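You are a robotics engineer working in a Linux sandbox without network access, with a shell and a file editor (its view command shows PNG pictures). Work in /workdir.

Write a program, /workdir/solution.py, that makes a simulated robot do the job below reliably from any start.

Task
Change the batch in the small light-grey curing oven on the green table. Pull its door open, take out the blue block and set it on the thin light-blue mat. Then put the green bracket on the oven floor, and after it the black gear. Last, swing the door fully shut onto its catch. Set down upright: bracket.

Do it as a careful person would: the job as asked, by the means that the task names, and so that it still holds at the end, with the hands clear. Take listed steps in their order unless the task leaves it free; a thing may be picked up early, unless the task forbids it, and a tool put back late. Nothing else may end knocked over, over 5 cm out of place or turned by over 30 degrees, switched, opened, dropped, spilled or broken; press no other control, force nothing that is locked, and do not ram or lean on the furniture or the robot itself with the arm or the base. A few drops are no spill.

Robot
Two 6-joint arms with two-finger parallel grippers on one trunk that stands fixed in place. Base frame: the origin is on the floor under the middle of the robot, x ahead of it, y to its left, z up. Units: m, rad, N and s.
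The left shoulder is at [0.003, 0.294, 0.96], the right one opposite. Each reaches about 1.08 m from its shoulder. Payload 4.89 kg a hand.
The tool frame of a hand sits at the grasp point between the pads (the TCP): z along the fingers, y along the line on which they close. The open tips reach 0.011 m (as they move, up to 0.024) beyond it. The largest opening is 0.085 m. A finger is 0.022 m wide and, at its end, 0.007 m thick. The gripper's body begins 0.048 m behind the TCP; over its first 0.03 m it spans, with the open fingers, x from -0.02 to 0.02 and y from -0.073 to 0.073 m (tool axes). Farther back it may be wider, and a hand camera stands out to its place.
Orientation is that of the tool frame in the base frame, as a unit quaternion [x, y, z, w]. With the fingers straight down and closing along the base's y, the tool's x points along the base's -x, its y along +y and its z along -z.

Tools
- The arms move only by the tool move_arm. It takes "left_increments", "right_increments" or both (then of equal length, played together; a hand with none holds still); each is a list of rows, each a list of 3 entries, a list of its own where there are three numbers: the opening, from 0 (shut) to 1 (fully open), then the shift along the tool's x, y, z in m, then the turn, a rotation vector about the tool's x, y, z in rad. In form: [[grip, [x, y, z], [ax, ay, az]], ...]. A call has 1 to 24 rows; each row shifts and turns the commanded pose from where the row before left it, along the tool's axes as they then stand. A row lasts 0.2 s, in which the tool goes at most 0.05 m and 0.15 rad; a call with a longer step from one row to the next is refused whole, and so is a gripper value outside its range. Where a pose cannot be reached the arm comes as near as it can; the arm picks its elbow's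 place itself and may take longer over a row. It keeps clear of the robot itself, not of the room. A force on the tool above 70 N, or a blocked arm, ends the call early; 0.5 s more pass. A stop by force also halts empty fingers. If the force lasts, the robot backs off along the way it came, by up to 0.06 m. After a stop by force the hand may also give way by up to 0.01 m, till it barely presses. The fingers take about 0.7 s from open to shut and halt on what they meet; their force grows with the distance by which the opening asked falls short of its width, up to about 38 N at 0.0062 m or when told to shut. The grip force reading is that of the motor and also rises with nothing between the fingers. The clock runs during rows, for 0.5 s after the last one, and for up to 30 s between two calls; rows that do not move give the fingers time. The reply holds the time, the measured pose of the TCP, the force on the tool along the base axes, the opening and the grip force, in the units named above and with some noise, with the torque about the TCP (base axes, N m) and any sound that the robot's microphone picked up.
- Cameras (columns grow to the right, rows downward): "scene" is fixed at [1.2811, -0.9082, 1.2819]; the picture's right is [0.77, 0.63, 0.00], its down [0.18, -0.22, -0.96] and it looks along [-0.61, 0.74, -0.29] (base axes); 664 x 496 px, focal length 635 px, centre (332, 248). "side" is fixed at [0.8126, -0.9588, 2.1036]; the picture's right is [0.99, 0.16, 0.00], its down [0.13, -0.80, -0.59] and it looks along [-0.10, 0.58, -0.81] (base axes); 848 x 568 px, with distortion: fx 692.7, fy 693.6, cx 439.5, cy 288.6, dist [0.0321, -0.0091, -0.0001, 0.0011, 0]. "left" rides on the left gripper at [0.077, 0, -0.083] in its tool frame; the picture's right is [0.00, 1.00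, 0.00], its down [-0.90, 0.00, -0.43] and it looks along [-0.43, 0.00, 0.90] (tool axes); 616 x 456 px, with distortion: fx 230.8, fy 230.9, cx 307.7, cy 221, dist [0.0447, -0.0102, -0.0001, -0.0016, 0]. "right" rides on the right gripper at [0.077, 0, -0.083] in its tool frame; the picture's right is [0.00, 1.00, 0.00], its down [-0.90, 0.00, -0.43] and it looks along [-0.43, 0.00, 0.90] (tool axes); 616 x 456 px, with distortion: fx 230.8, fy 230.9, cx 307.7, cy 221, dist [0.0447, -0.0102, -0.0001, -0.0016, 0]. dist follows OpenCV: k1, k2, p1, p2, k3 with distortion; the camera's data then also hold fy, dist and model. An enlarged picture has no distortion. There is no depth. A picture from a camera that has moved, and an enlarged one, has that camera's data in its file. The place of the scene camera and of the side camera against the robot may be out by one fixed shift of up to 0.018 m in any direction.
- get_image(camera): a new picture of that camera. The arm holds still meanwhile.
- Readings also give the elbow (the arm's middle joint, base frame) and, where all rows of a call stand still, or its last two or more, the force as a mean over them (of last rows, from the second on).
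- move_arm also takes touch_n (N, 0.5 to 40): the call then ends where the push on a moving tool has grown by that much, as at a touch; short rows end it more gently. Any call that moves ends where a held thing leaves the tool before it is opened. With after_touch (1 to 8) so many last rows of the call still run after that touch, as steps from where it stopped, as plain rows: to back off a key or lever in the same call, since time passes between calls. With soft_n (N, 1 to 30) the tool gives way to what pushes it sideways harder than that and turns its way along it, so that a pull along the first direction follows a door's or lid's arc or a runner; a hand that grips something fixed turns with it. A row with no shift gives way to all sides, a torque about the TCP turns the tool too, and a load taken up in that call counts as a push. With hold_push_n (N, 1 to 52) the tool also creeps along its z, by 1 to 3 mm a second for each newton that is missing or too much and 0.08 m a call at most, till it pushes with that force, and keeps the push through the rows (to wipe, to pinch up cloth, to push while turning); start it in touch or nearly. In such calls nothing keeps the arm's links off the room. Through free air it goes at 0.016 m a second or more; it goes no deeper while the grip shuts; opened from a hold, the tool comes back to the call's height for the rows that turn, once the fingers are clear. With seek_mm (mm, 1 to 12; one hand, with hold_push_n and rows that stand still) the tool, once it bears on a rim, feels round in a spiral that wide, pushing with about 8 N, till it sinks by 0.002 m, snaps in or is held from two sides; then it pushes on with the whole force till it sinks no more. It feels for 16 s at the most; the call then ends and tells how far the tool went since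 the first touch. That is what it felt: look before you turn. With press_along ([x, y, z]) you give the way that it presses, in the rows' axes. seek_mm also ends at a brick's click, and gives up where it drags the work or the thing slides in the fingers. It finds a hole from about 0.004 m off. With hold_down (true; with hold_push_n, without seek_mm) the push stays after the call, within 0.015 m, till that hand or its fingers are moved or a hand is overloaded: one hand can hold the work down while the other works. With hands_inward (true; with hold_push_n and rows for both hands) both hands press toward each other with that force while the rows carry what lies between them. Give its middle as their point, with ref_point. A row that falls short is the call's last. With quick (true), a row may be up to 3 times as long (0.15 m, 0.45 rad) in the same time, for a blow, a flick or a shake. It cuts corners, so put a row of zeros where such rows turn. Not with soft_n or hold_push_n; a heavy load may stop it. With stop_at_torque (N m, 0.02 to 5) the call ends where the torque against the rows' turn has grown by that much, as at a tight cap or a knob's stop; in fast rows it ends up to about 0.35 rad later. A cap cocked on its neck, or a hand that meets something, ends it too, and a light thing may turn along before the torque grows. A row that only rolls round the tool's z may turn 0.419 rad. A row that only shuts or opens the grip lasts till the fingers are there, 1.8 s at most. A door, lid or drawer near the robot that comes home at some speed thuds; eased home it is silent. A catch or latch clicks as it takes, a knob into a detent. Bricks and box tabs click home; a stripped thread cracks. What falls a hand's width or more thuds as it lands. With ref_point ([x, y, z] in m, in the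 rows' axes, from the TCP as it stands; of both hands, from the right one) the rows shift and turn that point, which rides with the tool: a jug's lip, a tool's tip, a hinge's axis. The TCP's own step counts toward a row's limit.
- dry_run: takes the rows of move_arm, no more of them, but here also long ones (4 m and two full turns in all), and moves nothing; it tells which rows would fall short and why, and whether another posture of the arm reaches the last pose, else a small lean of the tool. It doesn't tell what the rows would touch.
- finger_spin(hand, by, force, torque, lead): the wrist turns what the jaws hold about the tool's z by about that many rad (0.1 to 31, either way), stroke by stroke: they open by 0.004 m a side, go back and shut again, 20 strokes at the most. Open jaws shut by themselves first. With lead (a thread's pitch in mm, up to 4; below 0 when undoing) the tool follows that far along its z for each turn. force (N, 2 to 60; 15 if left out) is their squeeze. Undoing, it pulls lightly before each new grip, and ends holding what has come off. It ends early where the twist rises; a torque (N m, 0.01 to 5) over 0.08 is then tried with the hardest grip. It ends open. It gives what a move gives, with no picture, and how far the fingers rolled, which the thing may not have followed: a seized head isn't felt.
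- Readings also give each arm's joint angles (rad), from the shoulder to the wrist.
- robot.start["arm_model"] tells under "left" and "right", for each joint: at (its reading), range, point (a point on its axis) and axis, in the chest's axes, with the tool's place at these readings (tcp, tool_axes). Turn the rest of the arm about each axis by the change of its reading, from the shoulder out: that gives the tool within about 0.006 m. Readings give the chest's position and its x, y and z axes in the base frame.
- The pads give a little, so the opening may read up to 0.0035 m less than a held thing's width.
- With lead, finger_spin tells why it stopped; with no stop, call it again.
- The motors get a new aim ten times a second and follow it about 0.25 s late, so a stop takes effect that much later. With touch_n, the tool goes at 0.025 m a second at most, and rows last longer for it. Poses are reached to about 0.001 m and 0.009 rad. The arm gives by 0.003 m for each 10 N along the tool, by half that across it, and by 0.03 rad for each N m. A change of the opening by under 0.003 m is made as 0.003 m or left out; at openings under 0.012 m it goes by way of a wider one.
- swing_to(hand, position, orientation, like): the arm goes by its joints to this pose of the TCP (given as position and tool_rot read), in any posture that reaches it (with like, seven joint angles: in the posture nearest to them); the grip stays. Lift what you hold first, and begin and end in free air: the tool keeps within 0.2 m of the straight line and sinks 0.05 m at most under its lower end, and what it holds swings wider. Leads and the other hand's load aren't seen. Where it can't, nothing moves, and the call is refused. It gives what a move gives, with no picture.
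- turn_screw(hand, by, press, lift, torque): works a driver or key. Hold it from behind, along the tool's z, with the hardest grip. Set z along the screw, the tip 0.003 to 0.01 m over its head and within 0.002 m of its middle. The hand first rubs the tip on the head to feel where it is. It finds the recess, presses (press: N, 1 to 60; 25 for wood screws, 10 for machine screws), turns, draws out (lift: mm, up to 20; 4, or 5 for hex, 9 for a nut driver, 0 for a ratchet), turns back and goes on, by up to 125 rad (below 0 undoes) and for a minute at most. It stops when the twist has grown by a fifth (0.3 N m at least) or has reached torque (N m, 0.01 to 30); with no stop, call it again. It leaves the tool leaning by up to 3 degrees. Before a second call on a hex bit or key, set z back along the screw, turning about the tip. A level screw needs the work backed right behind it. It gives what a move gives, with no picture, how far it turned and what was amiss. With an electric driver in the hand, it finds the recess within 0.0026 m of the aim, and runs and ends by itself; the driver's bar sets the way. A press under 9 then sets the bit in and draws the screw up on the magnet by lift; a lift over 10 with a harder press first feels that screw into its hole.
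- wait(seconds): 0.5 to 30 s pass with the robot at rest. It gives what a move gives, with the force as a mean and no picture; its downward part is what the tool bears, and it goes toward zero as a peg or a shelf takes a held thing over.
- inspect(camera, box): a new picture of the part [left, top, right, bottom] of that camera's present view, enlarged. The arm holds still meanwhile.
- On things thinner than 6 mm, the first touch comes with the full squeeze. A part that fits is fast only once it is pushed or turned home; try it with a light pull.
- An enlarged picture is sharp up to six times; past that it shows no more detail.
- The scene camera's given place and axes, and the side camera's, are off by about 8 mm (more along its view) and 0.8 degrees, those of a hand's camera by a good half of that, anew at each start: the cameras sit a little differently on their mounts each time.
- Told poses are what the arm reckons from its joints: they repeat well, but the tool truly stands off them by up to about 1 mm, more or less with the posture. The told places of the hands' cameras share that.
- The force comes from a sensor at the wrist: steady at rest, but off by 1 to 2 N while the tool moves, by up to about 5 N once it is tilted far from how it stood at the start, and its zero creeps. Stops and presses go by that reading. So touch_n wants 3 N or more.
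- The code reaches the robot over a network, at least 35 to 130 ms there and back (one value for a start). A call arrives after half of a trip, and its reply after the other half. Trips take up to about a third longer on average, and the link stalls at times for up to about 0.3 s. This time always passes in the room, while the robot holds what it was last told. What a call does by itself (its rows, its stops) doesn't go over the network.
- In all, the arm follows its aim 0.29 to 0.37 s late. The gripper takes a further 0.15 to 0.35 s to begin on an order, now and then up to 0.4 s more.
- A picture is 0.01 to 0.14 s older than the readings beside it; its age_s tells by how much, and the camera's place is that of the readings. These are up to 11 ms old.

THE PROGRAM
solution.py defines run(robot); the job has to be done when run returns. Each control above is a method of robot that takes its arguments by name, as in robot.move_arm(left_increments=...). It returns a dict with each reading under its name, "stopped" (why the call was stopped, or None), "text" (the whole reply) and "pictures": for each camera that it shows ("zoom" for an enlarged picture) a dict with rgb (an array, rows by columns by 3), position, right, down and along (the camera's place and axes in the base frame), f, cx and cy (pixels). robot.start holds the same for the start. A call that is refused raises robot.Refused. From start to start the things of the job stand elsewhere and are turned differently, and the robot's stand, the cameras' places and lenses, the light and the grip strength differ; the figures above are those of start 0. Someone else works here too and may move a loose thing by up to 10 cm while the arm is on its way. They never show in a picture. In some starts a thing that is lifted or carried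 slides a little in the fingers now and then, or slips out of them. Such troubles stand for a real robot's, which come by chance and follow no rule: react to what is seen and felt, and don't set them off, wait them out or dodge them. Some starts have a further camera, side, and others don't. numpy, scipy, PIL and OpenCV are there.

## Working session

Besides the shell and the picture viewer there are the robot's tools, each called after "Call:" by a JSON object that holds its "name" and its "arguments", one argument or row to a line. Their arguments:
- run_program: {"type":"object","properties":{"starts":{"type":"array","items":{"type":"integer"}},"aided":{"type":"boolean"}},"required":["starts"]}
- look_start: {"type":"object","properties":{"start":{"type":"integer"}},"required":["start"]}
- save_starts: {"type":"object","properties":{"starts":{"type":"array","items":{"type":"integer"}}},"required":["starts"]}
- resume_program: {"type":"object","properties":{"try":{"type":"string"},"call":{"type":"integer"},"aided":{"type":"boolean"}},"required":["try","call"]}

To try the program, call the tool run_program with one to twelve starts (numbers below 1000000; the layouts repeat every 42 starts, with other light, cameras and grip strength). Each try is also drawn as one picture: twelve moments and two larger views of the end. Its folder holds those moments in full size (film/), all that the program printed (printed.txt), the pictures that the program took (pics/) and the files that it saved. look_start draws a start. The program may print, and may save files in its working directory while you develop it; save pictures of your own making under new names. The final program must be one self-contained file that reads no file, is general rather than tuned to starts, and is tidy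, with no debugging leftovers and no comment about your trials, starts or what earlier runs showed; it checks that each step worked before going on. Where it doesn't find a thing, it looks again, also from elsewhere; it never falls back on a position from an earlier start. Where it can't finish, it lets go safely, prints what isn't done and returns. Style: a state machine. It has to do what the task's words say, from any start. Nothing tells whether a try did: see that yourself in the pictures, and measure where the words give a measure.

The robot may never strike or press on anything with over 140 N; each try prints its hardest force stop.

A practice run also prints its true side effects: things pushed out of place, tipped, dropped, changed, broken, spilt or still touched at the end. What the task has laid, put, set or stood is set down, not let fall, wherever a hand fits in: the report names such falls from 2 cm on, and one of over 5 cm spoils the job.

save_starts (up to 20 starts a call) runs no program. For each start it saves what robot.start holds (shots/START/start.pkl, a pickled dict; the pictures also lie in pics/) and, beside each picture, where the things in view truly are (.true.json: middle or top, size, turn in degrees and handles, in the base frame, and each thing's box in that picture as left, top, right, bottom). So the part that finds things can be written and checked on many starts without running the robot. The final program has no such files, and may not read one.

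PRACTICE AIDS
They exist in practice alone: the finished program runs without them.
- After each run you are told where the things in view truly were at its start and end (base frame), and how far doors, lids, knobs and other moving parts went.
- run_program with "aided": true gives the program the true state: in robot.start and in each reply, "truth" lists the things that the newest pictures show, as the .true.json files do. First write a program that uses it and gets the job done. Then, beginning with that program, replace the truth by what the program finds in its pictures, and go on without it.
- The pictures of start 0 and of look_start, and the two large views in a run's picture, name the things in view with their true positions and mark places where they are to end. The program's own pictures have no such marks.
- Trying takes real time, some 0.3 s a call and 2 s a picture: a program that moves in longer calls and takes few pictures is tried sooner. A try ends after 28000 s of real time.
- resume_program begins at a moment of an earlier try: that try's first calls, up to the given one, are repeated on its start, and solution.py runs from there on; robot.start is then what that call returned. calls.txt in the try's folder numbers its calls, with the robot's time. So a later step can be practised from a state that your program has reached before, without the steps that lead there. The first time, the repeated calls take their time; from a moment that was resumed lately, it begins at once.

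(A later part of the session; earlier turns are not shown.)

```bash
cd /workdir; cat src/c_world.py src/d_motion.py src/e_oven.py
```

```text
# ---------------------------------------------------------------------------
# The things of the job. The oven's frame has its origin on the floor under the hinge,
# x along the shut door toward the handle and y into the oven.
# ---------------------------------------------------------------------------

TABLE_Z, MAT_Z, FLOOR_Z = 0.900, 0.903, 0.940
OVEN_LO, OVEN_HI = np.array([-0.004, 0.021, TABLE_Z]), np.array([0.398, 0.382, 1.199])
CAVITY_LO, CAVITY_HI = np.array([0.017, 0.021, FLOOR_Z]), np.array([0.297, 0.358, 1.170])
DOOR_LO, DOOR_HI = np.array([-0.003, 0.003, 0.930]), np.array([0.298, 0.019, 1.168])
HANDLE = np.array([0.256, -0.032, 1.049])
HANDLE_RADIUS, HANDLE_HALF = 0.006, 0.063
DIAL = ((0.33, -0.002, 1.01), (0.37, 0.021, 1.05))
MAT_HALF, TABLE_EDGE = np.array([0.125, 0.2]), -0.317
BENCH = ((-0.14, -0.36, 0.0), (2.4, 0.6, TABLE_Z + 0.002))
BACK_WALL = ((-0.1, 0.41, 0.0), (2.4, 0.9, 2.2))
ROBOT_BODY = [((-0.13, -0.56, 0.74), (0.17, 0.56, 0.80)), ((-0.085, -0.03, 0.8), (-0.02, 0.03, 1.75)),
              ((-0.12, -0.09, 1.62), (0.08, 0.09, 1.85))]


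def oven_walls():
    (x0, y0, z0), (x1, y1, z1) = OVEN_LO, OVEN_HI
    (a0, _, c0), (a1, b1, c1) = CAVITY_LO, CAVITY_HI
    return [((x0, y0, z0), (x1, y1, c0)), ((x0, y0, c1), (x1, y1, z1)), ((x0, y0, z0), (a0, y1, z1)),
            ((a1, y0, z0), (x1, y1, z1)), ((x0, b1, z0), (x1, y1, z1))]


def door_pose(oven, angle):
    return oven @ pose(rot_z(-angle))


def door_boxes(with_handle=True):
    boxes = [(DOOR_LO, DOOR_HI)]
    if with_handle:
        boxes.append((HANDLE - (HANDLE_RADIUS, HANDLE_RADIUS, HANDLE_HALF), HANDLE + (HANDLE_RADIUS, 0.032, HANDLE_HALF)))
    return boxes


def hidden(eye, points, boxes):
    """Which points lie behind one of the boxes, seen from the eye."""
    ray = points - eye
    ray = np.where(np.abs(ray) < 1e-9, 1e-9, ray)
    covered = np.zeros(ray.shape[:-1], bool)
    for lo, hi in boxes:
        a, b = (lo - eye) / ray, (hi - eye) / ray
        enter, leave = np.minimum(a, b).max(-1), np.maximum(a, b).min(-1)
        covered |= (enter < leave) & (enter < 1) & (leave > 0)
    return covered


def shielded(eye, points, door):
    """Whether the oven or its door hides points from the eye; all in the oven's frame."""
    turn = rot_z(-door)
    return hidden(eye, points, np.array(oven_walls())) | hidden(eye @ turn, points @ turn, [(DOOR_LO, DOOR_HI)])


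# ---------------------------------------------------------------------------
# Obstacles and the free space between them
# ---------------------------------------------------------------------------

GOOD_GAP, LEAST_GAP = 0.02, 0.006


class Boxes:
    """Boxes, given by two corners, that stand square to one frame; round ones are upright cylinders.

    Fingertips and loads may come much nearer to touchable ones than the rest of the arm may;
    the rest may come nearer by `leeway`.
    """

    def __init__(self, T, corners, touchable=False, is_round=False, leeway=0.0):
        corners = np.array(corners, np.float32).reshape(-1, 2, 3)
        self.rot, self.pos = T[:3, :3].astype(np.float32), T[:3, 3].astype(np.float32)
        self.middle, self.half = corners.mean(1), (corners[:, 1] - corners[:, 0]) / 2
        self.touchable, self.is_round, self.leeway = touchable, is_round, leeway

    def distance(self, points):
        x, y, z = np.moveaxis((points.astype(np.float32) - self.pos) @ self.rot, -1, 0).copy()
        if self.is_round:
            x, y = np.hypot(x, y), np.zeros_like(y)
        nearest = np.full(x.shape, 9.0, np.float32)
        for middle, half in zip(self.middle, self.half):
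            a, b, c = (np.maximum(np.abs(p - m) - h, 0) for p, m, h in zip((x, y, z), middle, half))
            np.minimum(nearest, a * a + b * b + c * c, out=nearest)
        return np.sqrt(nearest)


class Balls:
    """An obstacle made of balls."""

    touchable = False

    def __init__(self, middles, radii):
        self.middles, self.radii = middles.astype(np.float32), radii.astype(np.float32)

    def distance(self, points):
        p = points.astype(np.float32)
        square = (p * p).sum(-1)[..., None] - 2 * p @ self.middles.T + (self.middles ** 2).sum(-1)
        return (np.sqrt(np.maximum(square, 0)) - self.radii).min(-1)


class Clutter:
    """Whatever else stands on the table, from a map of heights over the cells of the oven's frame."""

    touchable = False
    CELL = 0.01
    X, Y = np.arange(-0.10, 1.0, CELL), np.arange(-0.40, 0.40, CELL)
    Z = TABLE_Z + np.arange(0.5, 32) * CELL

    def __init__(self, oven, heights):
        self.to_oven, self.heights = np.linalg.inv(oven), heights
        solid = self.Z - TABLE_Z < heights[..., None]
        self.field = np.where(solid, -0.5, ndimage.distance_transform_edt(~solid)).astype(np.float32) * self.CELL

    @classmethod
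    def cells(cls):
        return np.stack(np.meshgrid(cls.X, cls.Y, indexing="ij"), -1)

    def distance(self, points):
        index = (apply(self.to_oven, points) - (self.X[0], self.Y[0], self.Z[0])) / self.CELL
        within = np.clip(index, 0, np.array(self.field.shape) - 1)
        near = ndimage.map_coordinates(self.field, np.moveaxis(within, -1, 0), order=1)
        beyond = np.linalg.norm(index - within, axis=-1) * self.CELL
        return np.where(beyond > 0.02, np.hypot(np.maximum(near, 0), beyond), near)


def gap_between(a, b):
    """For each posture, the least gap between two sets of balls."""
    (A, ra), (B, rb) = a, b
    square = (A * A).sum(-1)[:, :, None] - 2 * A @ B.transpose(0, 2, 1) + (B * B).sum(-1)[:, None]
    return (np.sqrt(np.maximum(square, 0)) - ra[:, None] - rb).min((1, 2))


def gap_to(obstacles, middles, radii, delicate):
    """The least gap of each set of balls; the last `delicate` balls may come near touchable things."""
    least = np.full(len(middles), 9.0)
    for obstacle in obstacles:
        gap = obstacle.distance(middles) - radii
        if obstacle.touchable:
            gap[:, -delicate:] *= 5
            gap[:, :-delicate] += obstacle.leeway
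        least = np.minimum(least, gap.min(1))
    return least


class Space:
    """Tells how clear of its surroundings an arm is, and finds ways through them."""

    def __init__(self, arm, obstacles, opening):
        self.arm, self.obstacles = arm, obstacles
        self.tool = np.vstack([hand_balls(opening), finger_balls(opening)])
        self.tips = len(finger_balls(opening))

    def gaps(self, q):
        """The least gap for each posture."""
        shoulder, upper, fore, wrist, tool = self.arm.balls(q, self.tool)
        middles, radii = (np.concatenate([part[k] for part in (upper, fore, wrist, tool)], 1 - k) for k in (0, 1))
        hand = (tool[0][:, -len(self.tool)::3], tool[1][-len(self.tool)::3])
        trunk = (np.concatenate([shoulder[0], upper[0][:, ::2]], 1), np.concatenate([shoulder[1], upper[1][::2]]))
        ends = (np.concatenate([wrist[0], tool[0][:, :-self.tips:2], fore[0][:, -4:]], 1),
                np.concatenate([wrist[1], tool[1][:-self.tips:2], fore[1][-4:]]))
        own = np.minimum(gap_between(ends, trunk), gap_between(hand, fore)) - 0.005
        return np.minimum(gap_to(self.obstacles, middles, radii, self.tips), own)

    def rate(self, poses):
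        """The least gap for each tool pose; -1 for those out of reach."""
        q, ok = self.arm.inverse(poses)
        gaps = np.full(len(q), -1.0)
        for first in range(0, ok.sum(), 1000):
            these = np.flatnonzero(ok)[first:first + 1000]
            gaps[these] = self.gaps(q[these])
        return gaps

    def rate_way(self, poses):
        """The least gap along a row of poses; -1 where the arm can't follow it."""
        q, ok = self.arm.inverse(np.array(poses))
        if not ok.all() or np.abs(np.diff(q, axis=0)).max(initial=0) > 0.8:
            return -1.0
        return float(self.gaps(q).min())

    def route(self, start, goal, margin=0.03, rounds=1500):
        """Corners of a free way through joint space, or None."""
        weight = np.array([0.7, 0.7, 0.5, 0.3, 0.3, 0.1])
        ends = np.array([start, goal])
        end_gap = self.gaps(ends) - 0.003
        rng = np.random.default_rng(0)

        def length(a, b):
            return np.linalg.norm((a - b) * weight, axis=-1)

        def free_part(a, b):
            q = np.linspace(a, b, 2 + int(length(a, b) / 0.015))[1:]
            away = length(q[:, None], ends)
            need = np.minimum(margin, (end_gap + 0.12 * away).min(1))
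            good = (self.arm.allowed(q) | (away[:, 0] < 0.05)) & (self.gaps(q) >= need)
            return q[:np.argmin(np.append(good, False))], good.all()

        def branch(tree, k):
            nodes, parents = tree
            return [] if k < 0 else branch(tree, parents[k]) + [nodes[k]]

        def grow(tree, aim, limit):
            nodes, parents = tree
            k = int(np.argmin(length(np.array(nodes), aim)))
            part = min(1.0, limit / max(length(nodes[k], aim), 1e-9))
            q, whole = free_part(nodes[k], nodes[k] + part * (aim - nodes[k]))
            if len(q) == 0:
                return None, False
            nodes.append(q[-1] if whole else q[len(q) // 2])
            parents.append(k)
            return nodes[-1], whole and part == 1.0

        if free_part(start, goal)[1]:
            return ends
        trees = [([start], [-1]), ([goal], [-1])]
        low, high = np.maximum(ends.min(0) - 1.0, self.arm.low), np.minimum(ends.max(0) + 1.0, self.arm.high)
        for k in range(rounds):
            new, _ = grow(trees[k % 2], rng.uniform(low, high), 0.25)
            if new is not None and grow(trees[1 - k % 2], new, 9.0)[1]:
                way = branch(trees[0], len(trees[0][0]) - 1) + branch(trees[1], len(trees[1][0]) - 1)[-2::-1]
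                break
        else:
            return None
        for _ in range(80):
            if len(way) < 3:
                break
            i, j = np.sort(rng.choice(len(way) - 1, 2, replace=False))
            a, b = (way[k] + rng.random() * (way[k + 1] - way[k]) for k in (i, j))
            if free_part(a, b)[1]:
                way = way[:i + 1] + [a, b] + way[j + 1:]
        return np.array(way)


# ---------------------------------------------------------------------------
# Moving a hand
# ---------------------------------------------------------------------------

class Hand:
    """One arm with its gripper; turns poses into the rows of move_arm."""

    def __init__(self, robot, side):
        self.robot, self.side = robot, side
        self.arm = Arm(side, robot.start)
        self.reading = robot.start
        self.aim = self.measured()
        self.opening = MAX_OPENING
        self.heard_click = False

    def read(self, name):
        return np.array(self.reading[f"{self.side}_{name}"], float)

    def measured(self):
        return pose(Rotation.from_quat(self.read("tool_rot")).as_matrix(), self.read("position"))

    def joints(self):
        return np.delete(self.read("joint angles"), 2)

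    def width(self):
        return float(self.read("grip_width"))

    def force(self):
        return self.read("ft_force")

    def balls(self, padding):
        tool = np.vstack([hand_balls(self.width()), finger_balls(self.width())])
        parts = self.arm.balls(self.joints(), tool)
        return np.vstack([middles[0] for middles, _ in parts]), np.concatenate([radii for _, radii in parts]) + padding

    def feel(self, poses, **options):
        """Goes through the poses, one a row. Returns why it was stopped, or None."""
        grip = float(np.clip(self.opening / MAX_OPENING, 0, 1))
        for first in range(0, len(poses), 24):
            rows, before = [], self.aim
            for T in poses[first:first + 24]:
                step = np.linalg.inv(before) @ T
                rows.append([grip, step[:3, 3].tolist(), Rotation.from_matrix(step[:3, :3]).as_rotvec().tolist()])
                before = T
            self.reading = self.robot.move_arm(**{f"{self.side}_increments": rows}, **options)
            self.aim = before
            self.heard_click |= "click" in self.reading["text"]
            debug_move(self, len(rows), options)  # DBG
            why = self.reading["stopped"] or next((name for name in self.reading if "out of reach" in name), None)
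            if why or "hold_push_n" in options:
                self.aim = self.measured()
            if why:
                return why
        return None

    def follow(self, poses, **options):
        why = self.feel(poses, **options)
        if why:
            raise Trouble(why)

    def line(self, *corners, step=0.03, **options):
        self.follow(through([self.aim, *corners], step)[1:], **options)

    def travel(self, way):
        """Follows the corners of a way through joint space."""
        fine = np.vstack([np.linspace(a, b, 2 + int(np.abs(b - a).max() / 0.01))[1:] for a, b in zip(way, way[1:])])
        path = self.arm.forward(fine)
        turns = Rotation.from_matrix(path[:-1, :3, :3].transpose(0, 2, 1) @ path[1:, :3, :3]).magnitude()
        shifts = np.linalg.norm(np.diff(path[:, :3, 3], axis=0), axis=1)
        cost = np.max([turns / 0.135, shifts / 0.045, np.abs(np.diff(fine, axis=0)).max(1, initial=0) / 0.2], 0)
        progress = np.append(0, np.cumsum(cost))
        marks = np.linspace(0, progress[-1], math.ceil(progress[-1]) + 1)[1:]
        q = np.column_stack([np.interp(marks, progress, column) for column in fine.T])
        self.follow(through([self.aim, *self.arm.forward(np.vstack([q[:-1], way[-1:]]))], 0.049, 0.145)[1:])

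    def grip(self, opening):
        if opening != self.opening:
            self.opening = opening
            self.follow([self.aim])

    def lower(self, depth, force):
        """Sinks by up to `depth` until the hand meets something. Returns whether it did."""
        why = self.feel(between(self.aim, shifted(self.aim, -depth * UP), 0.0015), touch_n=force)
        if why and "as much as was asked" not in why:
            raise Trouble(why)
        return bool(why)

    def rest(self):
        self.reading = self.robot.wait(seconds=0.5)
        far, turn = pose_gap(self.aim, self.measured())
        if far > 0.004 or turn > 0.025:
            debug_note("resync", round(far, 4), round(turn, 3))  # DBG
            self.aim = self.measured()


# ---------------------------------------------------------------------------
# Finding the oven, and with it how each camera sits on its mount
# ---------------------------------------------------------------------------

def ramp(value, low, high):
    return np.clip((value - low) / (high - low), 0, 1)


def sample(image, view, points, outside=0.0):
    """The values that an image of this view shows at points of the base frame."""
    pixels = view.project(points).astype(np.float32).reshape(-1, points.shape[-2], 2)
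    values = cv2.remap(image, pixels, None, cv2.INTER_LINEAR, borderMode=cv2.BORDER_CONSTANT, borderValue=outside)
    return values.reshape(points.shape[:-1] + image.shape[2:])


def oven_patches():
    """Spots on and round the shut oven: place, outward direction, kind of colour and weight."""
    front, right, left = (0, -1, 0), (1, 0, 0), (-1, 0, 0)
    spots = []

    def add(xs, ys, zs, normal, kind, weight=1.0):
        spots.extend((np.array([x, y, z]), np.array(normal), kind, weight) for x in xs for y in ys for z in zs)

    add((0.32, 0.38), (0.02,), (0.97, 1.08, 1.155), front, "dark", 2.0)
    add((0.03, 0.15, 0.27), (0.0,), (0.97, 1.08, 1.155), front, "light")
    add((0.03, 0.15, 0.32, 0.38), (0.02,), (0.92, 1.186), front, "light")
    add((0.4,), (0.05, 0.2, 0.35), (0.97, 1.08, 1.155), right, "dark")
    add((0.4,), (0.05, 0.2, 0.35), (0.92, 1.186), right, "light")
    add((0.0,), (0.05, 0.2, 0.35), (0.97, 1.186), left, "light")
    add((0.02, 0.2, 0.37), (0.045, 0.2, 0.35), (1.198,), UP, "light")
    add((0.44, 0.55, 0.7, 0.85), (-0.28, -0.15, -0.02), (TABLE_Z,), UP, "green", 0.7)
    add((0.44,), (0.1, 0.3), (TABLE_Z,), right, "green", 0.7)
    return spots


def oven_guesses(views, count=4):
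    """The likeliest poses of the oven, from its black panel, light shell and the green table beside it."""
    cell, pad = 0.012, 80
    xs, ys = np.arange(0.15, 1.1, cell), np.arange(-0.8, 1.0, cell)
    wide = np.stack(np.meshgrid(xs[0] + cell * np.arange(-pad, len(xs) + pad),
                                ys[0] + cell * np.arange(-pad, len(ys) + pad), indexing="ij"), -1)
    patches = oven_patches()
    seen = []
    for view in views:
        rgb = cv2.GaussianBlur(view.rgb, (0, 0), 1.5).astype(np.float32) + 4
        red, green, blue = np.log(rgb).transpose(2, 0, 1)
        value, tint = rgb.max(-1), 1 - rgb.min(-1) / rgb.max(-1)
        greenish = ramp(green - (red + blue) / 2, 0.01, 0.05) * ramp(red - green, 0.12, 0.04) * ramp(blue - green, 0.0, -0.04)
        kinds = {"dark": ramp(value, 70, 45), "green": greenish * ramp(value, 40, 60),
                 "light": ramp(value, 70, 110) * ramp(tint, 0.3, 0.2) * (1 - greenish)}
        clear = view.unblocked()
        maps = {(kind, z): sample(((kinds[kind] - 0.5) * clear).astype(np.float32), view, np.insert(wide, 2, z, -1))
                for kind, z in {(kind, place[2]) for place, _, kind, _ in patches}}
        seen.append((view.T[:3, 3], maps))
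    yaws = np.radians(np.arange(-170, -9, 5))
    score = np.zeros((len(yaws), len(xs), len(ys)), np.float32)
    for k, yaw in enumerate(yaws):
        for place, normal, kind, weight in patches:
            offset, normal = rot_z(yaw) @ place, rot_z(yaw) @ normal
            i, j = pad + np.round(offset[:2] / cell).astype(int)
            for eye, maps in seen:
                facing = (eye - offset) @ normal - xs[:, None] * normal[0] - ys * normal[1] > 0.04
                score[k] += weight * facing * maps[kind, place[2]][i:i + len(xs), j:j + len(ys)]
    peaks = np.argwhere(score == ndimage.maximum_filter(score, 9))
    peaks = peaks[np.argsort(-score[tuple(peaks.T)])[:count]]
    return [flat_pose(xs[i], ys[j], 0, yaws[k]) for k, i, j in peaks]


def oven_edges(eye, shut):
    """The oven's clear edges as seen from `eye`: both ends, and the side that is the lighter."""
    left, jamb, right, front, back = -0.004, 0.2977, 0.3968, 0.022, 0.381
    foot, head, top = 0.9404, 1.1726, 1.1975
    edges = [((jamb + 0.008, front, foot), (right, front, foot), -UP),
             ((jamb + 0.008, 0.021, head), (right, 0.021, head), UP),
             ((0.312, 0.02, 1.1186), (0.3824, 0.02, 1.1186), UP), ((0.312, 0.02, 1.141), (0.3824, 0.02, 1.141), -UP),
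             ((0.312, 0.02, 1.1186), (0.312, 0.02, 1.141), (1, 0, 0)), ((0.3824, 0.02, 1.1186), (0.3824, 0.02, 1.141), (-1, 0, 0))]
    if eye[0] > right + 0.02:
        edges += [((right, front, foot), (right, back, foot), -UP), ((right, front, head), (right, back, head), UP)]
    elif eye[0] < right - 0.01:
        edges += [((right, front, foot), (right, front, head), (1, 0, 0))]
    if eye[2] > top + 0.03:
        edges += [((left, 0.021, top), (right, 0.021, top), UP)]
        edges += [((left, front, top), (left, back, top), (1, 0, 0))] * int(eye[0] > left)
        edges += [((right, front, top), (right, back, top), (-1, 0, 0))] * int(eye[0] < right)
    if shut:
        depth = 0.0046 if eye[0] < 0.2956 else 0.0179
        edges += [((0.2956, depth, 0.945), (0.2956, depth, 1.168), (-1, 0, 0))]
        edges += [((0.02, 0.0179, 1.1681), (0.2956, 0.0179, 1.1681), (0, -1, 0))] * int(eye[2] > 1.19)
    else:
        edges += [((jamb, front, foot), (jamb, front + 0.1, foot), (-1, 0, 0))]
    return np.array(edges, float)


def edge_profiles(view, T, edges, blockers, reach):
    """Points along edges that stand in frame T, their normals in the picture, and the contrast across them."""
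    parts = np.linspace(0.1, 0.9, 10)[:, None, None]
    points = (edges[:, 0] + parts * (edges[:, 1] - edges[:, 0])).reshape(-1, 3)
    along, lighter = (np.tile(v, (len(parts), 1)) for v in (edges[:, 1] - edges[:, 0], edges[:, 2]))
    at, ahead, beside = (view.project(apply(T, points + 1e-3 * v)) for v in (0, along, lighter))
    tangent = (ahead - at) / (np.linalg.norm(ahead - at, axis=1, keepdims=True) + 1e-12)
    normal = tangent[:, ::-1] * (1, -1)
    normal *= np.sign((normal * (beside - at)).sum(1, keepdims=True))
    offsets = np.arange(-reach, reach + 0.01, 0.5)
    grid = at[:, None, None] + offsets[:, None, None] * normal[:, None, None] + np.array([[-2], [0], [2]]) * tangent[:, None, None]
    profile = ndimage.map_coordinates(view.grey(), [grid[..., 1], grid[..., 0]], order=1, mode="nearest").mean(-1)
    slope = 2 * ndimage.gaussian_filter1d(profile, 1.5, axis=1, order=1)
    eye = apply(np.linalg.inv(T), view.T[:3, 3])
    shown = view.inside(at, 4) & ~hidden(eye, points, blockers) & (sample(view.unblocked(), view, apply(T, points)) > 0.5)
    return points[shown], at[shown], normal[shown], offsets, slope[shown]


def match_oven(view, oven, shut, slack):
    """Where the picture shows the oven's edges, if the oven stands within `slack` of its pose."""
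    eye = apply(np.linalg.inv(oven), view.T[:3, 3])
    scale = view.f[0] / np.linalg.norm(eye - (0.3, 0.05, 1.05))
    wide, narrow = max(2, round(slack * scale)), max(2.0, 0.3 * slack * scale)
    body = [(OVEN_LO + 0.005, OVEN_HI - 0.005), (DOOR_LO + 0.004, DOOR_HI - 0.004)] if shut else [
        (np.add(lo, 0.004), np.subtract(hi, 0.004)) for lo, hi in oven_walls()]
    points, at, normal, offsets, slope = edge_profiles(view, oven, oven_edges(eye, shut), body, math.ceil(1.5 * wide + narrow))
    if len(points) < 15:
        return None
    rows = np.arange(len(points))
    shifts = np.stack(np.meshgrid(*[np.arange(-wide, wide + 1)] * 2), -1).reshape(-1, 2)
    across = shifts @ normal.T
    soft = ndimage.gaussian_filter1d(np.clip(slope, 0, 20), narrow, axis=1)
    gain = soft[rows, np.round(2 * (across - offsets[0])).astype(int)].sum(1)
    centre = across[np.argmax(gain * (1 - 0.1 * (shifts ** 2).sum(1) / wide ** 2))]
    near = np.exp(-0.5 * ((offsets - centre[:, None]) / narrow) ** 2) * (np.abs(offsets - centre[:, None]) < 1.6 * narrow)
    k = np.clip((slope * near).argmax(1), 1, len(offsets) - 2)
    a, b, c = slope[rows, k - 1], slope[rows, k], slope[rows, k + 1]
    found = offsets[k] + 0.5 * np.clip(0.5 * (a - c) / np.minimum(a - 2 * b + c, -1e-6), -1, 1)
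    return view, points, at + found[:, None] * normal, normal, ramp(b, 4, 20)


def fit_oven(views, oven, mounts, slacks, shut=True):
    """Refines the oven's pose and the cameras' mounts together. Also tells how many edge points fit."""
    cameras = sorted({view.camera for view in views})
    hand, fixed = [0.004, 0.004, 0.007] + [0.006] * 3, [0.008, 0.008, 0.014] + [0.009] * 3
    sigma = np.concatenate([[0.1] * 3] + [hand if name in ("left", "right") else fixed for name in cameras])
    prior = np.append([*oven[:2, 3], yaw_of(oven)], np.zeros(6 * len(cameras)))
    x = np.concatenate([prior[:3]] + [mounts.get(name, np.zeros(6)) for name in cameras])

    def unpack(x):
        return flat_pose(x[0], x[1], 0, x[2]), dict(zip(cameras, x[3:].reshape(-1, 6)))

    def misses(x, matches):
        oven, mounts = unpack(x)
        return np.concatenate([((view.project(apply(oven, points), nudged(view.told, mounts[view.camera])) - target) * normal).sum(1)
                               for view, points, target, normal, _ in matches])

    for slack in slacks:
        oven, mounts = unpack(x)
        for view in views:
            view.T = nudged(view.told, mounts[view.camera])
        matches = [m for m in (match_oven(view, oven, shut, slack) for view in views) if m]
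        if not matches:
            return oven, mounts, 0.0
        weight = np.concatenate([m[4] for m in matches])
        width = max(0.6, 150 * slack)

        def residuals(x):
            miss = misses(x, matches)
            return np.append(np.sign(miss) * np.sqrt(np.log1p((miss / width) ** 2)) * weight, (x - prior) / sigma)

        x = optimize.least_squares(residuals, x, x_scale=sigma, max_nfev=10).x
    oven, mounts = unpack(x)
    for view in views:
        view.T = nudged(view.told, mounts[view.camera])
    return oven, mounts, float((weight * (np.abs(misses(x, matches)) < 0.7)).sum())


def best_oven(views, guesses):
    """The best fit from these guesses and from poses round the best of them."""
    fits = [fit_oven(views, guess, {}, (0.07, 0.04, 0.02, 0.02, 0.008, 0.003)) for guess in guesses]
    oven = max(fits, key=lambda fit: fit[2])[0]
    for x, y in ((0, 0), (0.05, 0), (-0.05, 0), (0, 0.05), (0, -0.05)):
        fits.append(fit_oven(views, oven @ flat_pose(x, y, 0, 0), {}, (0.025, 0.015, 0.008, 0.004, 0.003)))
    oven, mounts, _ = max(fits, key=lambda fit: fit[2])
    return fit_oven(views, oven, mounts, (0.003, 0.002))
```

```bash
cd /workdir; cat src/f_things.py src/g_sight.py
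```

```text
# ---------------------------------------------------------------------------
# The loose things. Each has its origin under its middle and x along its length.
# ---------------------------------------------------------------------------

Grasp = collections.namedtuple("Grasp", "hold opening width cost skew", defaults=[0.0])


def tip_pose(point, heading, pitch, roll=0.0, opening=0.0):
    """The tool pose at which the lowest edge of the fingertips lies at `point`."""
    level = tool_axes(heading, pitch)
    return pose(level @ rot_z(roll), point + level @ (0.011, 0, -tip_reach(opening)))


def grasps(edges, headings, openings, width):
    """Grasps from each heading, with the fingertips' lowest edge at each place (point, set-back, cost)."""
    return [Grasp(tip_pose(point - rot_z(rad(heading)) @ (back, 0, 0), rad(heading), rad(pitch), roll, width),
                  opening, width, cost + 0.3 * (max(openings) - opening))
            for point, back, cost in edges for heading in headings for opening in openings
            for pitch in (24, 28, 33, 39, 45, 52, 60, 70, 80) for roll in (0, np.pi)]


def pinches(point, closing, opening, width):
    """Grasps from all round the line on which the jaws close, with the fingertips a little past the point."""
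    first = turned_onto((0, 1, 0), closing)
    turns = [first @ Rotation.from_euler("YZ", (angle, roll), degrees=True).as_matrix()
             for angle in range(0, 360, 15) for roll in (0, 180)]
    return [Grasp(backed(pose(R, point), tip_reach(width) - 0.008), opening, width, 0.002) for R in turns]


class Thing:
    """A thing made of boxes or, if round, of upright cylinders.

    `ups` are its directions that can point up when it is at rest; `pinches` serve where the usual grasps can't.
    """

    def __init__(self, name, boxes, yaws, ups, grasp_list, pinch_list, is_round=False):
        self.name, self.boxes, self.ups, self.is_round = name, np.array(boxes), ups, is_round
        self.grasps, self.pinches = grasp_list, pinch_list
        self.yaws = np.radians(yaws)
        self.T = None
        ring = np.array([(math.cos(a), math.sin(a)) for a in np.arange(16) * np.pi / 8])
        self.parts = [np.array([(*(hi[0] * xy), z) for xy in ring for z in (lo[2], hi[2])] if is_round
                               else list(itertools.product(*zip(lo, hi)))) for lo, hi in self.boxes]
        self.corners = np.vstack(self.parts)
        self.skin = self.corners if is_round else np.unique(np.vstack(
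            [np.linspace(a, b, 5) for part in self.parts for a in part for b in part if (a != b).sum() == 1]), axis=0)
        self.middle = self.skin.mean(0)

    def rest(self, up):
        """The thing's pose when it rests with this direction up and its middle over the origin."""
        R = turned_onto(np.divide(up, np.linalg.norm(up)), UP)
        return pose(R, (*-(R @ self.middle)[:2], -(self.corners @ R[2]).min()))

    def sides(self):
        """Its poses at rest on a long side."""
        if self.is_round:
            return np.array([self.rest((1, 0, 0)) @ pose(rot_z(rad(spin))) for spin in range(0, 360, 30)])
        return np.array([self.rest((0, 1, 0)), self.rest((0, -1, 0))])

    def core(self):
        """Points of the base frame that lie well inside the thing's outline."""
        return apply(self.T, 0.7 * self.skin + 0.3 * self.middle)

    def obstacle(self, T=None, touchable=False, doubt=0.0):
        """The thing as an obstacle, widened by the doubt about its place."""
        boxes = self.boxes + doubt * np.array([(-1, -1, 0), (1, 1, 0)])
        return Boxes(self.T if T is None else T, boxes, touchable, self.is_round, 0.016 + doubt)


def make_things():
    square = grasps([((0, 0, 0.004), back, 0.06 * back) for back in (-0.004, 0.01, 0.024)], (0, 180), (0.078,), 0.05)
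    askew = [grasp._replace(skew=rad(skew), cost=grasp.cost + 0.0025) for grasp in square for skew in (-8, 8)]
    block = Thing("block", [((-0.045, -0.025, 0), (0.045, 0.025, 0.025))], range(0, 180, 45), np.eye(3), square + askew,
                  pinches((0, 0, 0.017), (0, 1, 0), 0.082, 0.05) + pinches((0, 0, 0.0125), UP, 0.06, 0.025))
    faces = [((-0.047, 0, 0.019), -0.005, 0.0), ((-0.047, 0, 0.034), 0.002, 0.002)]
    bracket = Thing("bracket", [((-0.05, -0.025, 0), (0.05, 0.025, 0.006)), ((-0.05, -0.025, 0), (-0.044, 0.025, 0.06))],
                    range(0, 360, 45), [*np.eye(3), (0, -1, 0), (-54, 0, -94)], grasps(faces, (90, 270), (0.036, 0.026), 0.006),
                    pinches((-0.047, 0, 0.036), (1, 0, 0), 0.036, 0.006) + pinches((0.015, 0, 0.003), UP, 0.036, 0.006)
                    + pinches((-0.045, 0, 0.04), (0, 1, 0), 0.075, 0.05))
    gear = Thing("gear", [((-0.03, -0.03, 0), (0.03, 0.03, 0.02)), ((-0.0125, -0.0125, 0), (0.0125, 0.0125, 0.04))], [0],
                 [UP, (1, 0, 0), (20, 0, -17.5), (1e-6, 0, -1)], grasps([((0, 0, 0.024), -0.001, 0.0)], range(0, 360, 15), (0.052, 0.042), 0.025),
                 sum((pinches((0, 0, 0.016), rot_z(rad(angle))[0], MAX_OPENING, 0.059) for angle in range(0, 180, 15)), []),
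                 is_round=True)
    return block, bracket, gear


class Room:
    """What the robot knows of its surroundings."""

    def __init__(self, oven):
        self.oven, self.door = oven, 0.0
        self.block, self.bracket, self.gear = self.things = make_things()
        cells = Clutter.cells()
        self.clutter = Clutter(oven, np.where(cells[..., 1] > 0, 0.25, 0.1) * (cells[..., 0] > 0.3))
        self.mat = self.tone = self.mat_tone = None

    def local(self, T):
        return np.linalg.inv(self.oven) @ T

    def in_oven(self, T):
        x, y, z = self.local(T)[:3, 3]
        return bool(CAVITY_LO[0] < x < CAVITY_HI[0] and 0 < y < CAVITY_HI[1] and FLOOR_Z - 0.005 < z < CAVITY_HI[2])

    def mat_margin(self, points):
        """How far inside the mat's outline points lie."""
        return (MAT_HALF - np.abs(apply(np.linalg.inv(self.mat), points)[..., :2])).min(-1)

    def level(self, point):
        return MAT_Z if self.mat is not None and self.mat_margin(point) > -0.02 else TABLE_Z

    def under(self, T):
        """The resting pose straight below a pose."""
        over_floor = self.in_oven(flat_pose(*T[:2, 3], FLOOR_Z, 0.0))
        return flat_pose(*T[:2, 3], FLOOR_Z if over_floor else self.level(T[:3, 3]), yaw_of(T))

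    def stands(self, T):
        """Whether a thing at this pose stands upright on the table, the mat or the oven's floor."""
        return bool(T[2, 2] > 0.999 and abs(T[2, 3] - self.under(T)[2, 3]) < 0.004)

    def door_gap(self, thing, T):
        """How far a thing at this pose stays from the swinging door; a low one passes under it."""
        x, y, z = apply(self.local(T), thing.skin).T
        swept = (z > DOOR_LO[2]) & (y < DOOR_HI[1]) & (x > -0.1)
        return float(np.hypot(x, y)[swept].min(initial=9.0) - DOOR_HI[0])

    def table_top(self):
        """What the shoulders' housings have to keep off."""
        if self.mat is None:
            return [Boxes(self.oven, [((-0.14, -0.40, 0), (2.4, 0.6, 1))])]
        return [Boxes(self.oven, [((-0.05, TABLE_EDGE, 0), (2.4, 0.6, 1))]), Boxes(self.mat, [((*-MAT_HALF, -1), (*MAT_HALF, 1))])]

    def fixtures(self):
        return [Boxes(self.oven, oven_walls()[1:] + [DIAL, BACK_WALL]), Boxes(self.oven, [oven_walls()[0], BENCH], True),
                Boxes(np.eye(4), ROBOT_BODY), self.clutter]

    def obstacles(self, without=None):
        return (self.fixtures() + [Boxes(door_pose(self.oven, self.door), door_boxes())]
                + [thing.obstacle() for thing in self.things if thing.T is not None and thing is not without])


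# ---------------------------------------------------------------------------
# Seeing the loose things, the mat and the clutter
# ---------------------------------------------------------------------------

# For each brightness, the blueness that parts the block from the glow it casts on the oven's walls.
BLUE_ENOUGH = (4, 8, 16, 24, 32, 64, 128, 200, 255), (0.4, 0.62, 0.88, 0.92, 0.82, 0.56, 0.46, 0.38, 0.3)
REST_BONUS = 1.08


def in_sight(room, view, points):
    """Which points of the oven's frame the view can show."""
    return (sample(view.unblocked(), view, apply(room.oven, points)) > 0.5) & ~shielded(room.local(view.T)[:3, 3], points, view.door)


def tones(view):
    """Brightness, and the logarithms of red and of blue over green, with the grain smoothed out."""
    rgb = cv2.GaussianBlur(view.rgb.astype(np.float32), (0, 0), 1.0 if view.f[0] < 300 else 2.0) + 1.0
    return np.dstack([rgb.max(-1), np.log(rgb[..., 0] / rgb[..., 1]), np.log(rgb[..., 2] / rgb[..., 1])])


def dark_part(view, points):
    """The box of the picture round points that it shows only dimly, or None if they are well lit or out of view."""
    pixels = view.project(points)
    shown = view.inside(pixels)
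    if shown.mean() < 0.5 or np.percentile(sample(tones(view), view, points)[shown, 0], 80) > 50:
        return None
    low, high = pixels[shown].min(0), pixels[shown].max(0)
    margin = 25 + 0.25 * (high - low).max()
    return np.clip([low - margin, high + margin], 0, view.size).astype(int).ravel().tolist()


def usual_tone(room, views, points):
    """The usual brightness and tint at points of the oven's frame, in the views of one camera."""
    return np.median(np.vstack([sample(tones(view), view, apply(room.oven, points))[in_sight(room, view, points)]
                                for view in views]), 0)


def table_tone(room, views):
    return usual_tone(room, views, np.array(list(itertools.product(np.arange(0.42, 0.8, 0.01), np.arange(-0.3, -0.1, 0.01), [TABLE_Z]))))


def mat_tone(room, views):
    points = np.array(list(itertools.product(*np.linspace(-0.9 * MAT_HALF, 0.9 * MAT_HALF, 21).T, [0.0])))
    return usual_tone(room, views, apply(room.local(room.mat), points))


def likeness(room, view, name):
    """How much each pixel looks like the named thing, from 0 to 1."""
    tone = tones(view)
    light, red, blue = tone[..., 0] / room.tone[0], tone[..., 1] - room.tone[1], tone[..., 2] - room.tone[2]
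    if name == "block":
        return ramp((blue - 0.5 * red) / np.interp(tone[..., 0], *BLUE_ENOUGH), 0.82, 1.18)
    if name == "glaring block":
        pale = ramp(tone[..., 2] - room.mat_tone[2], 0.04, 0.08) * ramp(tone[..., 2] + 0.4 * tone[..., 1], -0.01, 0.02)
        return pale * ramp(tone[..., 0] / room.mat_tone[0], 0.6, 0.75)
    if name == "bracket":
        return ramp(-red, 0.2, 0.4) * ramp(-blue, 0.0, 0.2)
    if name == "gear":
        return ramp(light, 0.55, 0.35) * ramp(np.hypot(red, blue - 0.1), 0.55, 0.35)
    mat = ramp(blue - red, 0.05, 0.11) * ramp(np.hypot(red + 0.08, blue - 0.16), 0.24, 0.18) * ramp(light, 0.45, 0.6) * (red < 0.02)
    if name == "mat":
        return np.maximum(mat, cv2.blur(view.rgb[..., 1:].min(-1), (3, 3)) > 238)
    table = ramp(np.abs(red), 0.09, 0.05) * ramp(np.abs(blue), 0.14, 0.09) * ramp(light, 0.25, 0.4)
    return np.maximum(mat, table * (1 - 0.6 * ramp(tone[..., 0], 235, 250)))


def from_above(room, view, image, z):
    """The image laid out on the table's cells at height z; NaN where the view can't show them."""
    points = np.insert(Clutter.cells(), 2, z, -1)
    return np.where(in_sight(room, view, points), sample(image.astype(np.float32), view, apply(room.oven, points)), np.nan)


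def mat_votes(room, views, z):
    votes = np.array([from_above(room, view, likeness(room, view, "mat"), z) - 0.5 for view in views])
    return (np.nansum(votes, 0) / np.maximum(np.isfinite(votes).sum(0), 1)).astype(np.float32)


def find_mat(room, views):
    """The mat's pose; the one known so far, if any, unless the views clearly show another."""
    votes = mat_votes(room, views, MAT_Z)
    votes[Clutter.cells()[..., 1] > OVEN_LO[1] + 0.01] = -0.5
    square = np.stack(np.meshgrid(*[np.arange(-25, 26) * Clutter.CELL] * 2, indexing="ij"), -1)
    best = (0.2, room.mat)
    if room.mat is not None:
        shape = ramp(room.mat_margin(apply(room.oven, np.insert(Clutter.cells(), 2, MAT_Z, -1))), -0.005, 0.005)
        best = (max(0.2, (votes * shape).sum() * Clutter.CELL ** 2 / (4 * MAT_HALF.prod()) + 0.03), room.mat)
    for yaw in np.radians(np.arange(0, 180, 2)):
        shape = ramp((MAT_HALF - np.abs(square @ rot_z(yaw)[:2, :2])).min(-1), -0.005, 0.005)
        score = cv2.filter2D(votes, -1, (shape / shape.sum()).astype(np.float32), borderType=cv2.BORDER_CONSTANT)
        i, j = np.unravel_index(score.argmax(), score.shape)
        best = max(best, (score[i, j], room.oven @ flat_pose(Clutter.X[i], Clutter.Y[j], MAT_Z, yaw)), key=lambda fit: fit[0])
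    return best[1]


def clutter_heights(room, views):
    """How high other things stand on the table: each cell is filled up to where the views see past it onto bare ground."""
    cells = np.insert(Clutter.cells(), 2, MAT_Z, -1)
    grounds = [cv2.erode(likeness(room, view, "ground"), np.ones((3, 3))) for view in views]
    filled, heights = np.ones(cells.shape[:2], bool), np.zeros(cells.shape[:2])
    for z in TABLE_Z + np.arange(0.004, 0.25, Clutter.CELL):
        filled &= np.nansum([from_above(room, view, ground, z) for view, ground in zip(views, grounds)], 0) < 0.7
        heights += filled * Clutter.CELL
    x, y, _ = np.moveaxis(cells, -1, 0)
    heights = np.where(y < 0.05, np.minimum(heights, 0.11), heights) * ((y > -0.305) & (x > np.where(y > -0.005, 0.415, 0.0)))
    inside = room.mat_margin(apply(room.oven, cells))
    heights = np.where(inside > -0.015, 0.017 * (inside > 0.015) * (mat_votes(room, views, MAT_Z + 0.004) < 0.1), heights)
    apart = np.min([thing.obstacle().distance(apply(room.oven, cells)) for thing in (room.bracket, room.gear)], 0)
    heights[apart < 0.014] = 0
    heights[(apart < 0.06) & ~ndimage.binary_opening(heights > 0, np.ones((4, 4)))] = 0
    return heights


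class Patch:
    """The part of a view round a thing: 1 where it shows the thing's colour, -1 where not, 0 where it's blocked."""

    def __init__(self, view, evidence, centre):
        self.view = view
        pixels = view.project(centre + np.array(list(itertools.product((-0.09, 0.09), (-0.09, 0.09), (0.0, 0.06)))))
        self.corner, far = np.clip([pixels.min(0), pixels.max(0)], -20, view.size + 20)
        self.scale = 200 / max((far - self.corner).max(), 1)
        size = np.maximum((far - self.corner) * self.scale, 1).astype(int).tolist()
        self.values = cv2.warpAffine(evidence, self.scale * np.column_stack([np.eye(2), -self.corner]), size)
        depth = max((centre - view.T[:3, 3]) @ view.T[:3, 2], 0.1)
        self.pixel = depth / (view.f[0] * self.scale)
        self.weight = self.pixel ** 2 / depth

    def outline(self, thing, T):
        mask = np.zeros(self.values.shape, np.uint8)
        pixels = ((self.view.project(apply(T, thing.corners)) - self.corner) * self.scale * 8).round().astype(np.int32)
        for part in np.split(pixels, len(thing.parts)):
            cv2.fillConvexPoly(mask, cv2.convexHull(part), 1, shift=3)
        return mask

    def score(self, thing, T):
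        return self.weight * cv2.sumElems(cv2.copyTo(self.values, self.outline(thing, T)))[0]

    def match(self, thing, T):
        """The share of the thing's outline that its colour fills, less that of a rim round it; None if too little shows."""
        inner = self.outline(thing, T)
        distance = cv2.distanceTransform(1 - inner, cv2.DIST_L2, 3) * self.pixel
        shown = self.values != 0
        if (inner * shown).sum() * self.pixel ** 2 < 0.0009:
            return None
        rim = (distance > 0.004) & (distance < 0.016) & shown
        return float((self.values[(inner > 0) & shown] > 0).mean() - (self.values[rim] > 0).sum() / max(rim.sum(), 1))


def joint_match(patches, thing, T):
    """How well the better half of the patches match a pose; None if none shows enough of it."""
    matches = sorted(m for m in (patch.match(thing, T) for patch in patches) if m is not None)
    return float(np.mean(matches[len(matches) // 2 - (len(matches) == 2):])) if matches else None


def climb(score, x, steps):
    """The nearest top of a score, by trying steps along each axis and halving them."""
    x, top = np.array(x, float), score(x)
    for size in (1, 0.5, 0.25, 0.125):
        moves = np.vstack([np.diag(steps), -np.diag(steps)]) * size
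        moves = moves[moves.any(1)]
        for _ in range(12):
            before = top
            for move in moves:
                value = score(x + move)
                if value > top:
                    x, top = x + move, value
            if top == before:
                break
    return top, x


def evidence_of(room, view, thing, in_oven):
    """For each pixel, from 1 where it shows the thing to -1 where it doesn't; 0 where it can't tell."""
    alike, shown = likeness(room, view, thing.name), view.unblocked()
    if thing is room.block and not in_oven:
        alike = np.maximum(alike, likeness(room, view, "glaring block"))
    if thing is not room.gear:
        shown *= tones(view)[..., 0] > 3.5
    else:
        dark = ((CAVITY_HI[0], OVEN_LO[1], 0.935), (OVEN_HI[0], OVEN_LO[1], OVEN_HI[2])) if in_oven else (OVEN_LO + 0.035 * UP, OVEN_HI)
        edge = np.array(list(itertools.product(*np.linspace(*dark, 8).T)))
        pixels = view.project(apply(room.oven, edge))
        pixels = pixels[view.inside(pixels, -400)]
        if len(pixels):
            cv2.fillConvexPoly(shown, cv2.convexHull(pixels.round().astype(np.int32)), 0.0)
    return ((2 * alike - 0.999) * shown).astype(np.float32)


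def find_thing(room, views, thing, in_oven, near=None):
    """The pose of an upright thing in the oven or on the table and how well it matches the views, or None."""
    z = FLOOR_Z if in_oven else TABLE_Z
    evidence = [evidence_of(room, view, thing, in_oven) for view in views]
    votes = np.array([from_above(room, view, image, z + rise) for view, image in zip(views, evidence) for rise in (0.005, 0.02)])
    votes = np.nansum(votes + 1, 0) / (np.isfinite(votes).sum(0) + 1)
    votes = ndimage.gaussian_filter(votes, 1.5) - 0.8 * ndimage.gaussian_filter(votes, 4)
    x, y = np.moveaxis(Clutter.cells(), -1, 0)
    region = (x > 0.03) & (x < 0.29) & (y > 0.02) & (y < 0.35) if in_oven else (y > -0.39) & (y < np.where(x > 0.41, 0.2, 0.01))
    if near is not None:
        region &= np.linalg.norm(Clutter.cells() - room.local(near)[:2, 3], axis=-1) < 0.14
    votes *= region
    peaks = np.argwhere((votes == ndimage.maximum_filter(votes, 5)) & (votes > max(0.05, 0.4 * votes.max())))
    centres = [apply(room.oven, (x[i, j], y[i, j], z)) for i, j in peaks[np.argsort(-votes[tuple(peaks.T)])[:4]]]
    found = []
    for centre in centres + ([] if near is None else [np.append(near[:2, 3], z)]):
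        above = apply(np.linalg.inv(room.oven), centre + 0.02 * UP)[None]
        patches = [Patch(view, image, centre) for view, image in zip(views, evidence) if in_sight(room, view, above)[0]]

        def score(p):
            return sum(patch.score(thing, flat_pose(p[0], p[1], z, p[2])) for patch in patches)

        steps = (0.006, 0.006, 0.0 if thing.is_round else 0.16)
        _, p = max((climb(score, (*centre[:2], yaw), steps) for yaw in thing.yaws), key=lambda fit: fit[0])
        T = flat_pose(p[0], p[1], z if in_oven else room.level(np.append(p[:2], z)), p[2])
        match = joint_match(patches, thing, T)
        outline = apply(room.local(T), thing.corners)[:, :2]
        within = (outline > (CAVITY_LO[0] - 0.008, -0.06)).all() and (outline < CAVITY_HI[:2] + 0.008).all()
        if match is not None and (within or not in_oven):
            found.append((T, match))
    return max(found, key=lambda fit: fit[1], default=None)


def coloured_spots(room, views, evidence, near):
    """The points round a place at which the views best agree to show a lump of a thing's colour."""
    cells = np.moveaxis(np.mgrid[-26:27, -26:27, -3.5:18], 0, -1) * 0.006 + (*room.local(near)[:2, 3], TABLE_Z)
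    votes = np.array([sample(image, view, apply(room.oven, cells)) * in_sight(room, view, cells) for view, image in zip(views, evidence)])
    solid = ramp(np.minimum(votes, 1.5 * votes).sum(0), 0.8, 0.8 * max(len(views), 2))
    lumps = ndimage.gaussian_filter(solid, 1.8) - ndimage.gaussian_filter(solid, 5)
    peaks = np.argwhere((lumps == ndimage.maximum_filter(lumps, 9)) & (lumps > max(0.04, 0.35 * lumps.max())))
    spots = []
    for peak in peaks[np.argsort(-lumps[tuple(peaks.T)])[:3]]:
        weights = solid * (np.linalg.norm(cells - cells[tuple(peak)], axis=-1) < 0.055)
        spots.append(apply(room.oven, np.average(cells.reshape(-1, 3), 0, weights.ravel())))
    return spots


def fit_lying(room, patches, thing, spot):
    """The thing's pose near a point: at rest on level ground, unless a leaning one fits clearly better."""

    def score(T):
        return sum(patch.score(thing, T) for patch in patches)

    def best_climbs(posed, firsts, steps, count):
        firsts = sorted(firsts, key=lambda p: -score(posed(p)))[:count]
        return [posed(climb(lambda p: score(posed(p)), p, steps)[1]) for p in firsts]

    def leaning(p):
        R = Rotation.from_rotvec(p[3:6]).as_matrix() @ Rotation.from_rotvec(p[6:]).as_matrix()
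        return pose(R, spot + p[:3] - R @ thing.middle)

    def possible(T):
        x, y, z = apply(room.local(T), thing.skin).T
        return z.min() > TABLE_Z - 0.006 and not ((x < OVEN_HI[0]) & (y > OVEN_LO[1] + 0.005) & (z < FLOOR_Z - 0.006)).any()

    turns = Rotation.random(600, random_state=0).as_rotvec()
    fits = [(score(T), T) for T in best_climbs(leaning, np.hstack([np.zeros((600, 6)), turns]), [0.006] * 3 + [0.2] * 3 + [0] * 3, 8)]
    for z, up in itertools.product((room.level(spot), FLOOR_Z), thing.ups):
        rest, firsts = thing.rest(up), [(*spot[:2], yaw) for yaw in np.arange(12) * np.pi / 6]
        for T in best_climbs(lambda p: flat_pose(p[0], p[1], z, p[2]) @ rest, firsts, (0.006, 0.006, 0.2), 3):
            if z < FLOOR_Z or room.in_oven(flat_pose(*apply(T, thing.middle)[:2], z, 0.0)):
                fits.append((REST_BONUS * score(T), T))
    debug_fits(thing, fits, possible)  # DBG
    T = max(fits, key=lambda fit: (possible(fit[1]), fit[0]))[1]
    return T @ pose(np.diag([1.0, -1.0, -1.0]), (0, 0, 0.025)) if thing is room.block and T[2, 2] < 0 else T


def find_lying(room, views, thing, near):
    """The pose of a thing that lies anyhow round a place and how well it matches the views, or None."""
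    x, y, _ = room.local(near)[:3, 3]
    evidence = [evidence_of(room, view, thing, x < CAVITY_HI[0] + 0.03 and y > -0.07) for view in views]
    found = []
    for spot in coloured_spots(room, views, evidence, near):
        patches = [Patch(view, image, spot - 0.03 * UP) for view, image in zip(views, evidence)
                   if in_sight(room, view, apply(np.linalg.inv(room.oven), spot)[None])[0]]
        if len(patches) > 1:
            T = fit_lying(room, patches, thing, spot)
            found.append((T, joint_match(patches, thing, T) or 0.0))
            if found[-1][1] > 0.85:
                break
    return max(found, key=lambda fit: fit[1], default=None)


def door_angle(room, views):
    """The angle at which the door's edges best fit those in the views."""
    (x0, x1), faces, ends = (0.03, 0.2956), (0.0046, 0.0179), (0.9306, 1.1681)
    edges = [((x0, y, z), (x1, y, z)) for y in faces for z in ends] + [((x1, y, ends[0]), (x1, y, ends[1])) for y in faces]
    edges += [(HANDLE + (x, 0, -0.055), HANDLE + (x, 0, 0.055)) for x in (-HANDLE_RADIUS, HANDLE_RADIUS)]
    marks = np.concatenate([np.linspace(a, b, 14) for a, b in edges])
    along = np.repeat([np.subtract(b, a) for a, b in edges], 14, 0)
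    angles = np.radians(np.arange(0, 108, 0.5))
    turns = np.array([rot_z(angle) for angle in angles])
    points, score = marks @ turns, np.zeros(len(angles))
    for view in views:
        grey = cv2.GaussianBlur(view.grey(), (0, 0), 1.3)
        slopes = sample(np.dstack(np.gradient(grey)), view, apply(room.oven, points))
        tangent = view.project(apply(room.oven, points + 1e-3 * along @ turns)) - view.project(apply(room.oven, points))
        tangent /= np.linalg.norm(tangent, axis=-1, keepdims=True) + 1e-12
        across = np.abs(slopes[..., 0] * tangent[..., 0] - slopes[..., 1] * tangent[..., 1])
        lengthwise = np.abs(slopes[..., 0] * tangent[..., 1] + slopes[..., 1] * tangent[..., 0])
        shown = sample(view.unblocked(), view, apply(room.oven, points)) > 0.5
        eye = room.local(view.T)[:3, 3]
        shown &= ~hidden(eye, points, np.array(oven_walls()))
        shown &= ~np.array([hidden(turn @ eye, marks, [(DOOR_LO + 0.004, DOOR_HI - 0.004)]) for turn in turns])
        score += ((ramp(across - 2 * lengthwise, 0.5, 5) - 0.25) * shown).sum(1)
    return float(angles[np.argmax(score)])


def seen_offset(room, view, thing):
    """How far across the line of sight the view shows the thing from its place, and how well it matches there."""
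    patch = Patch(view, evidence_of(room, view, thing, room.in_oven(thing.T)), thing.T[:3, 3])
    _, shift = climb(lambda p: patch.score(thing, shifted(thing.T, view.T[:3, :2] @ p)), (0.0, 0.0), (0.004, 0.004))
    return float(np.linalg.norm(shift)), patch.match(thing, thing.T)
```

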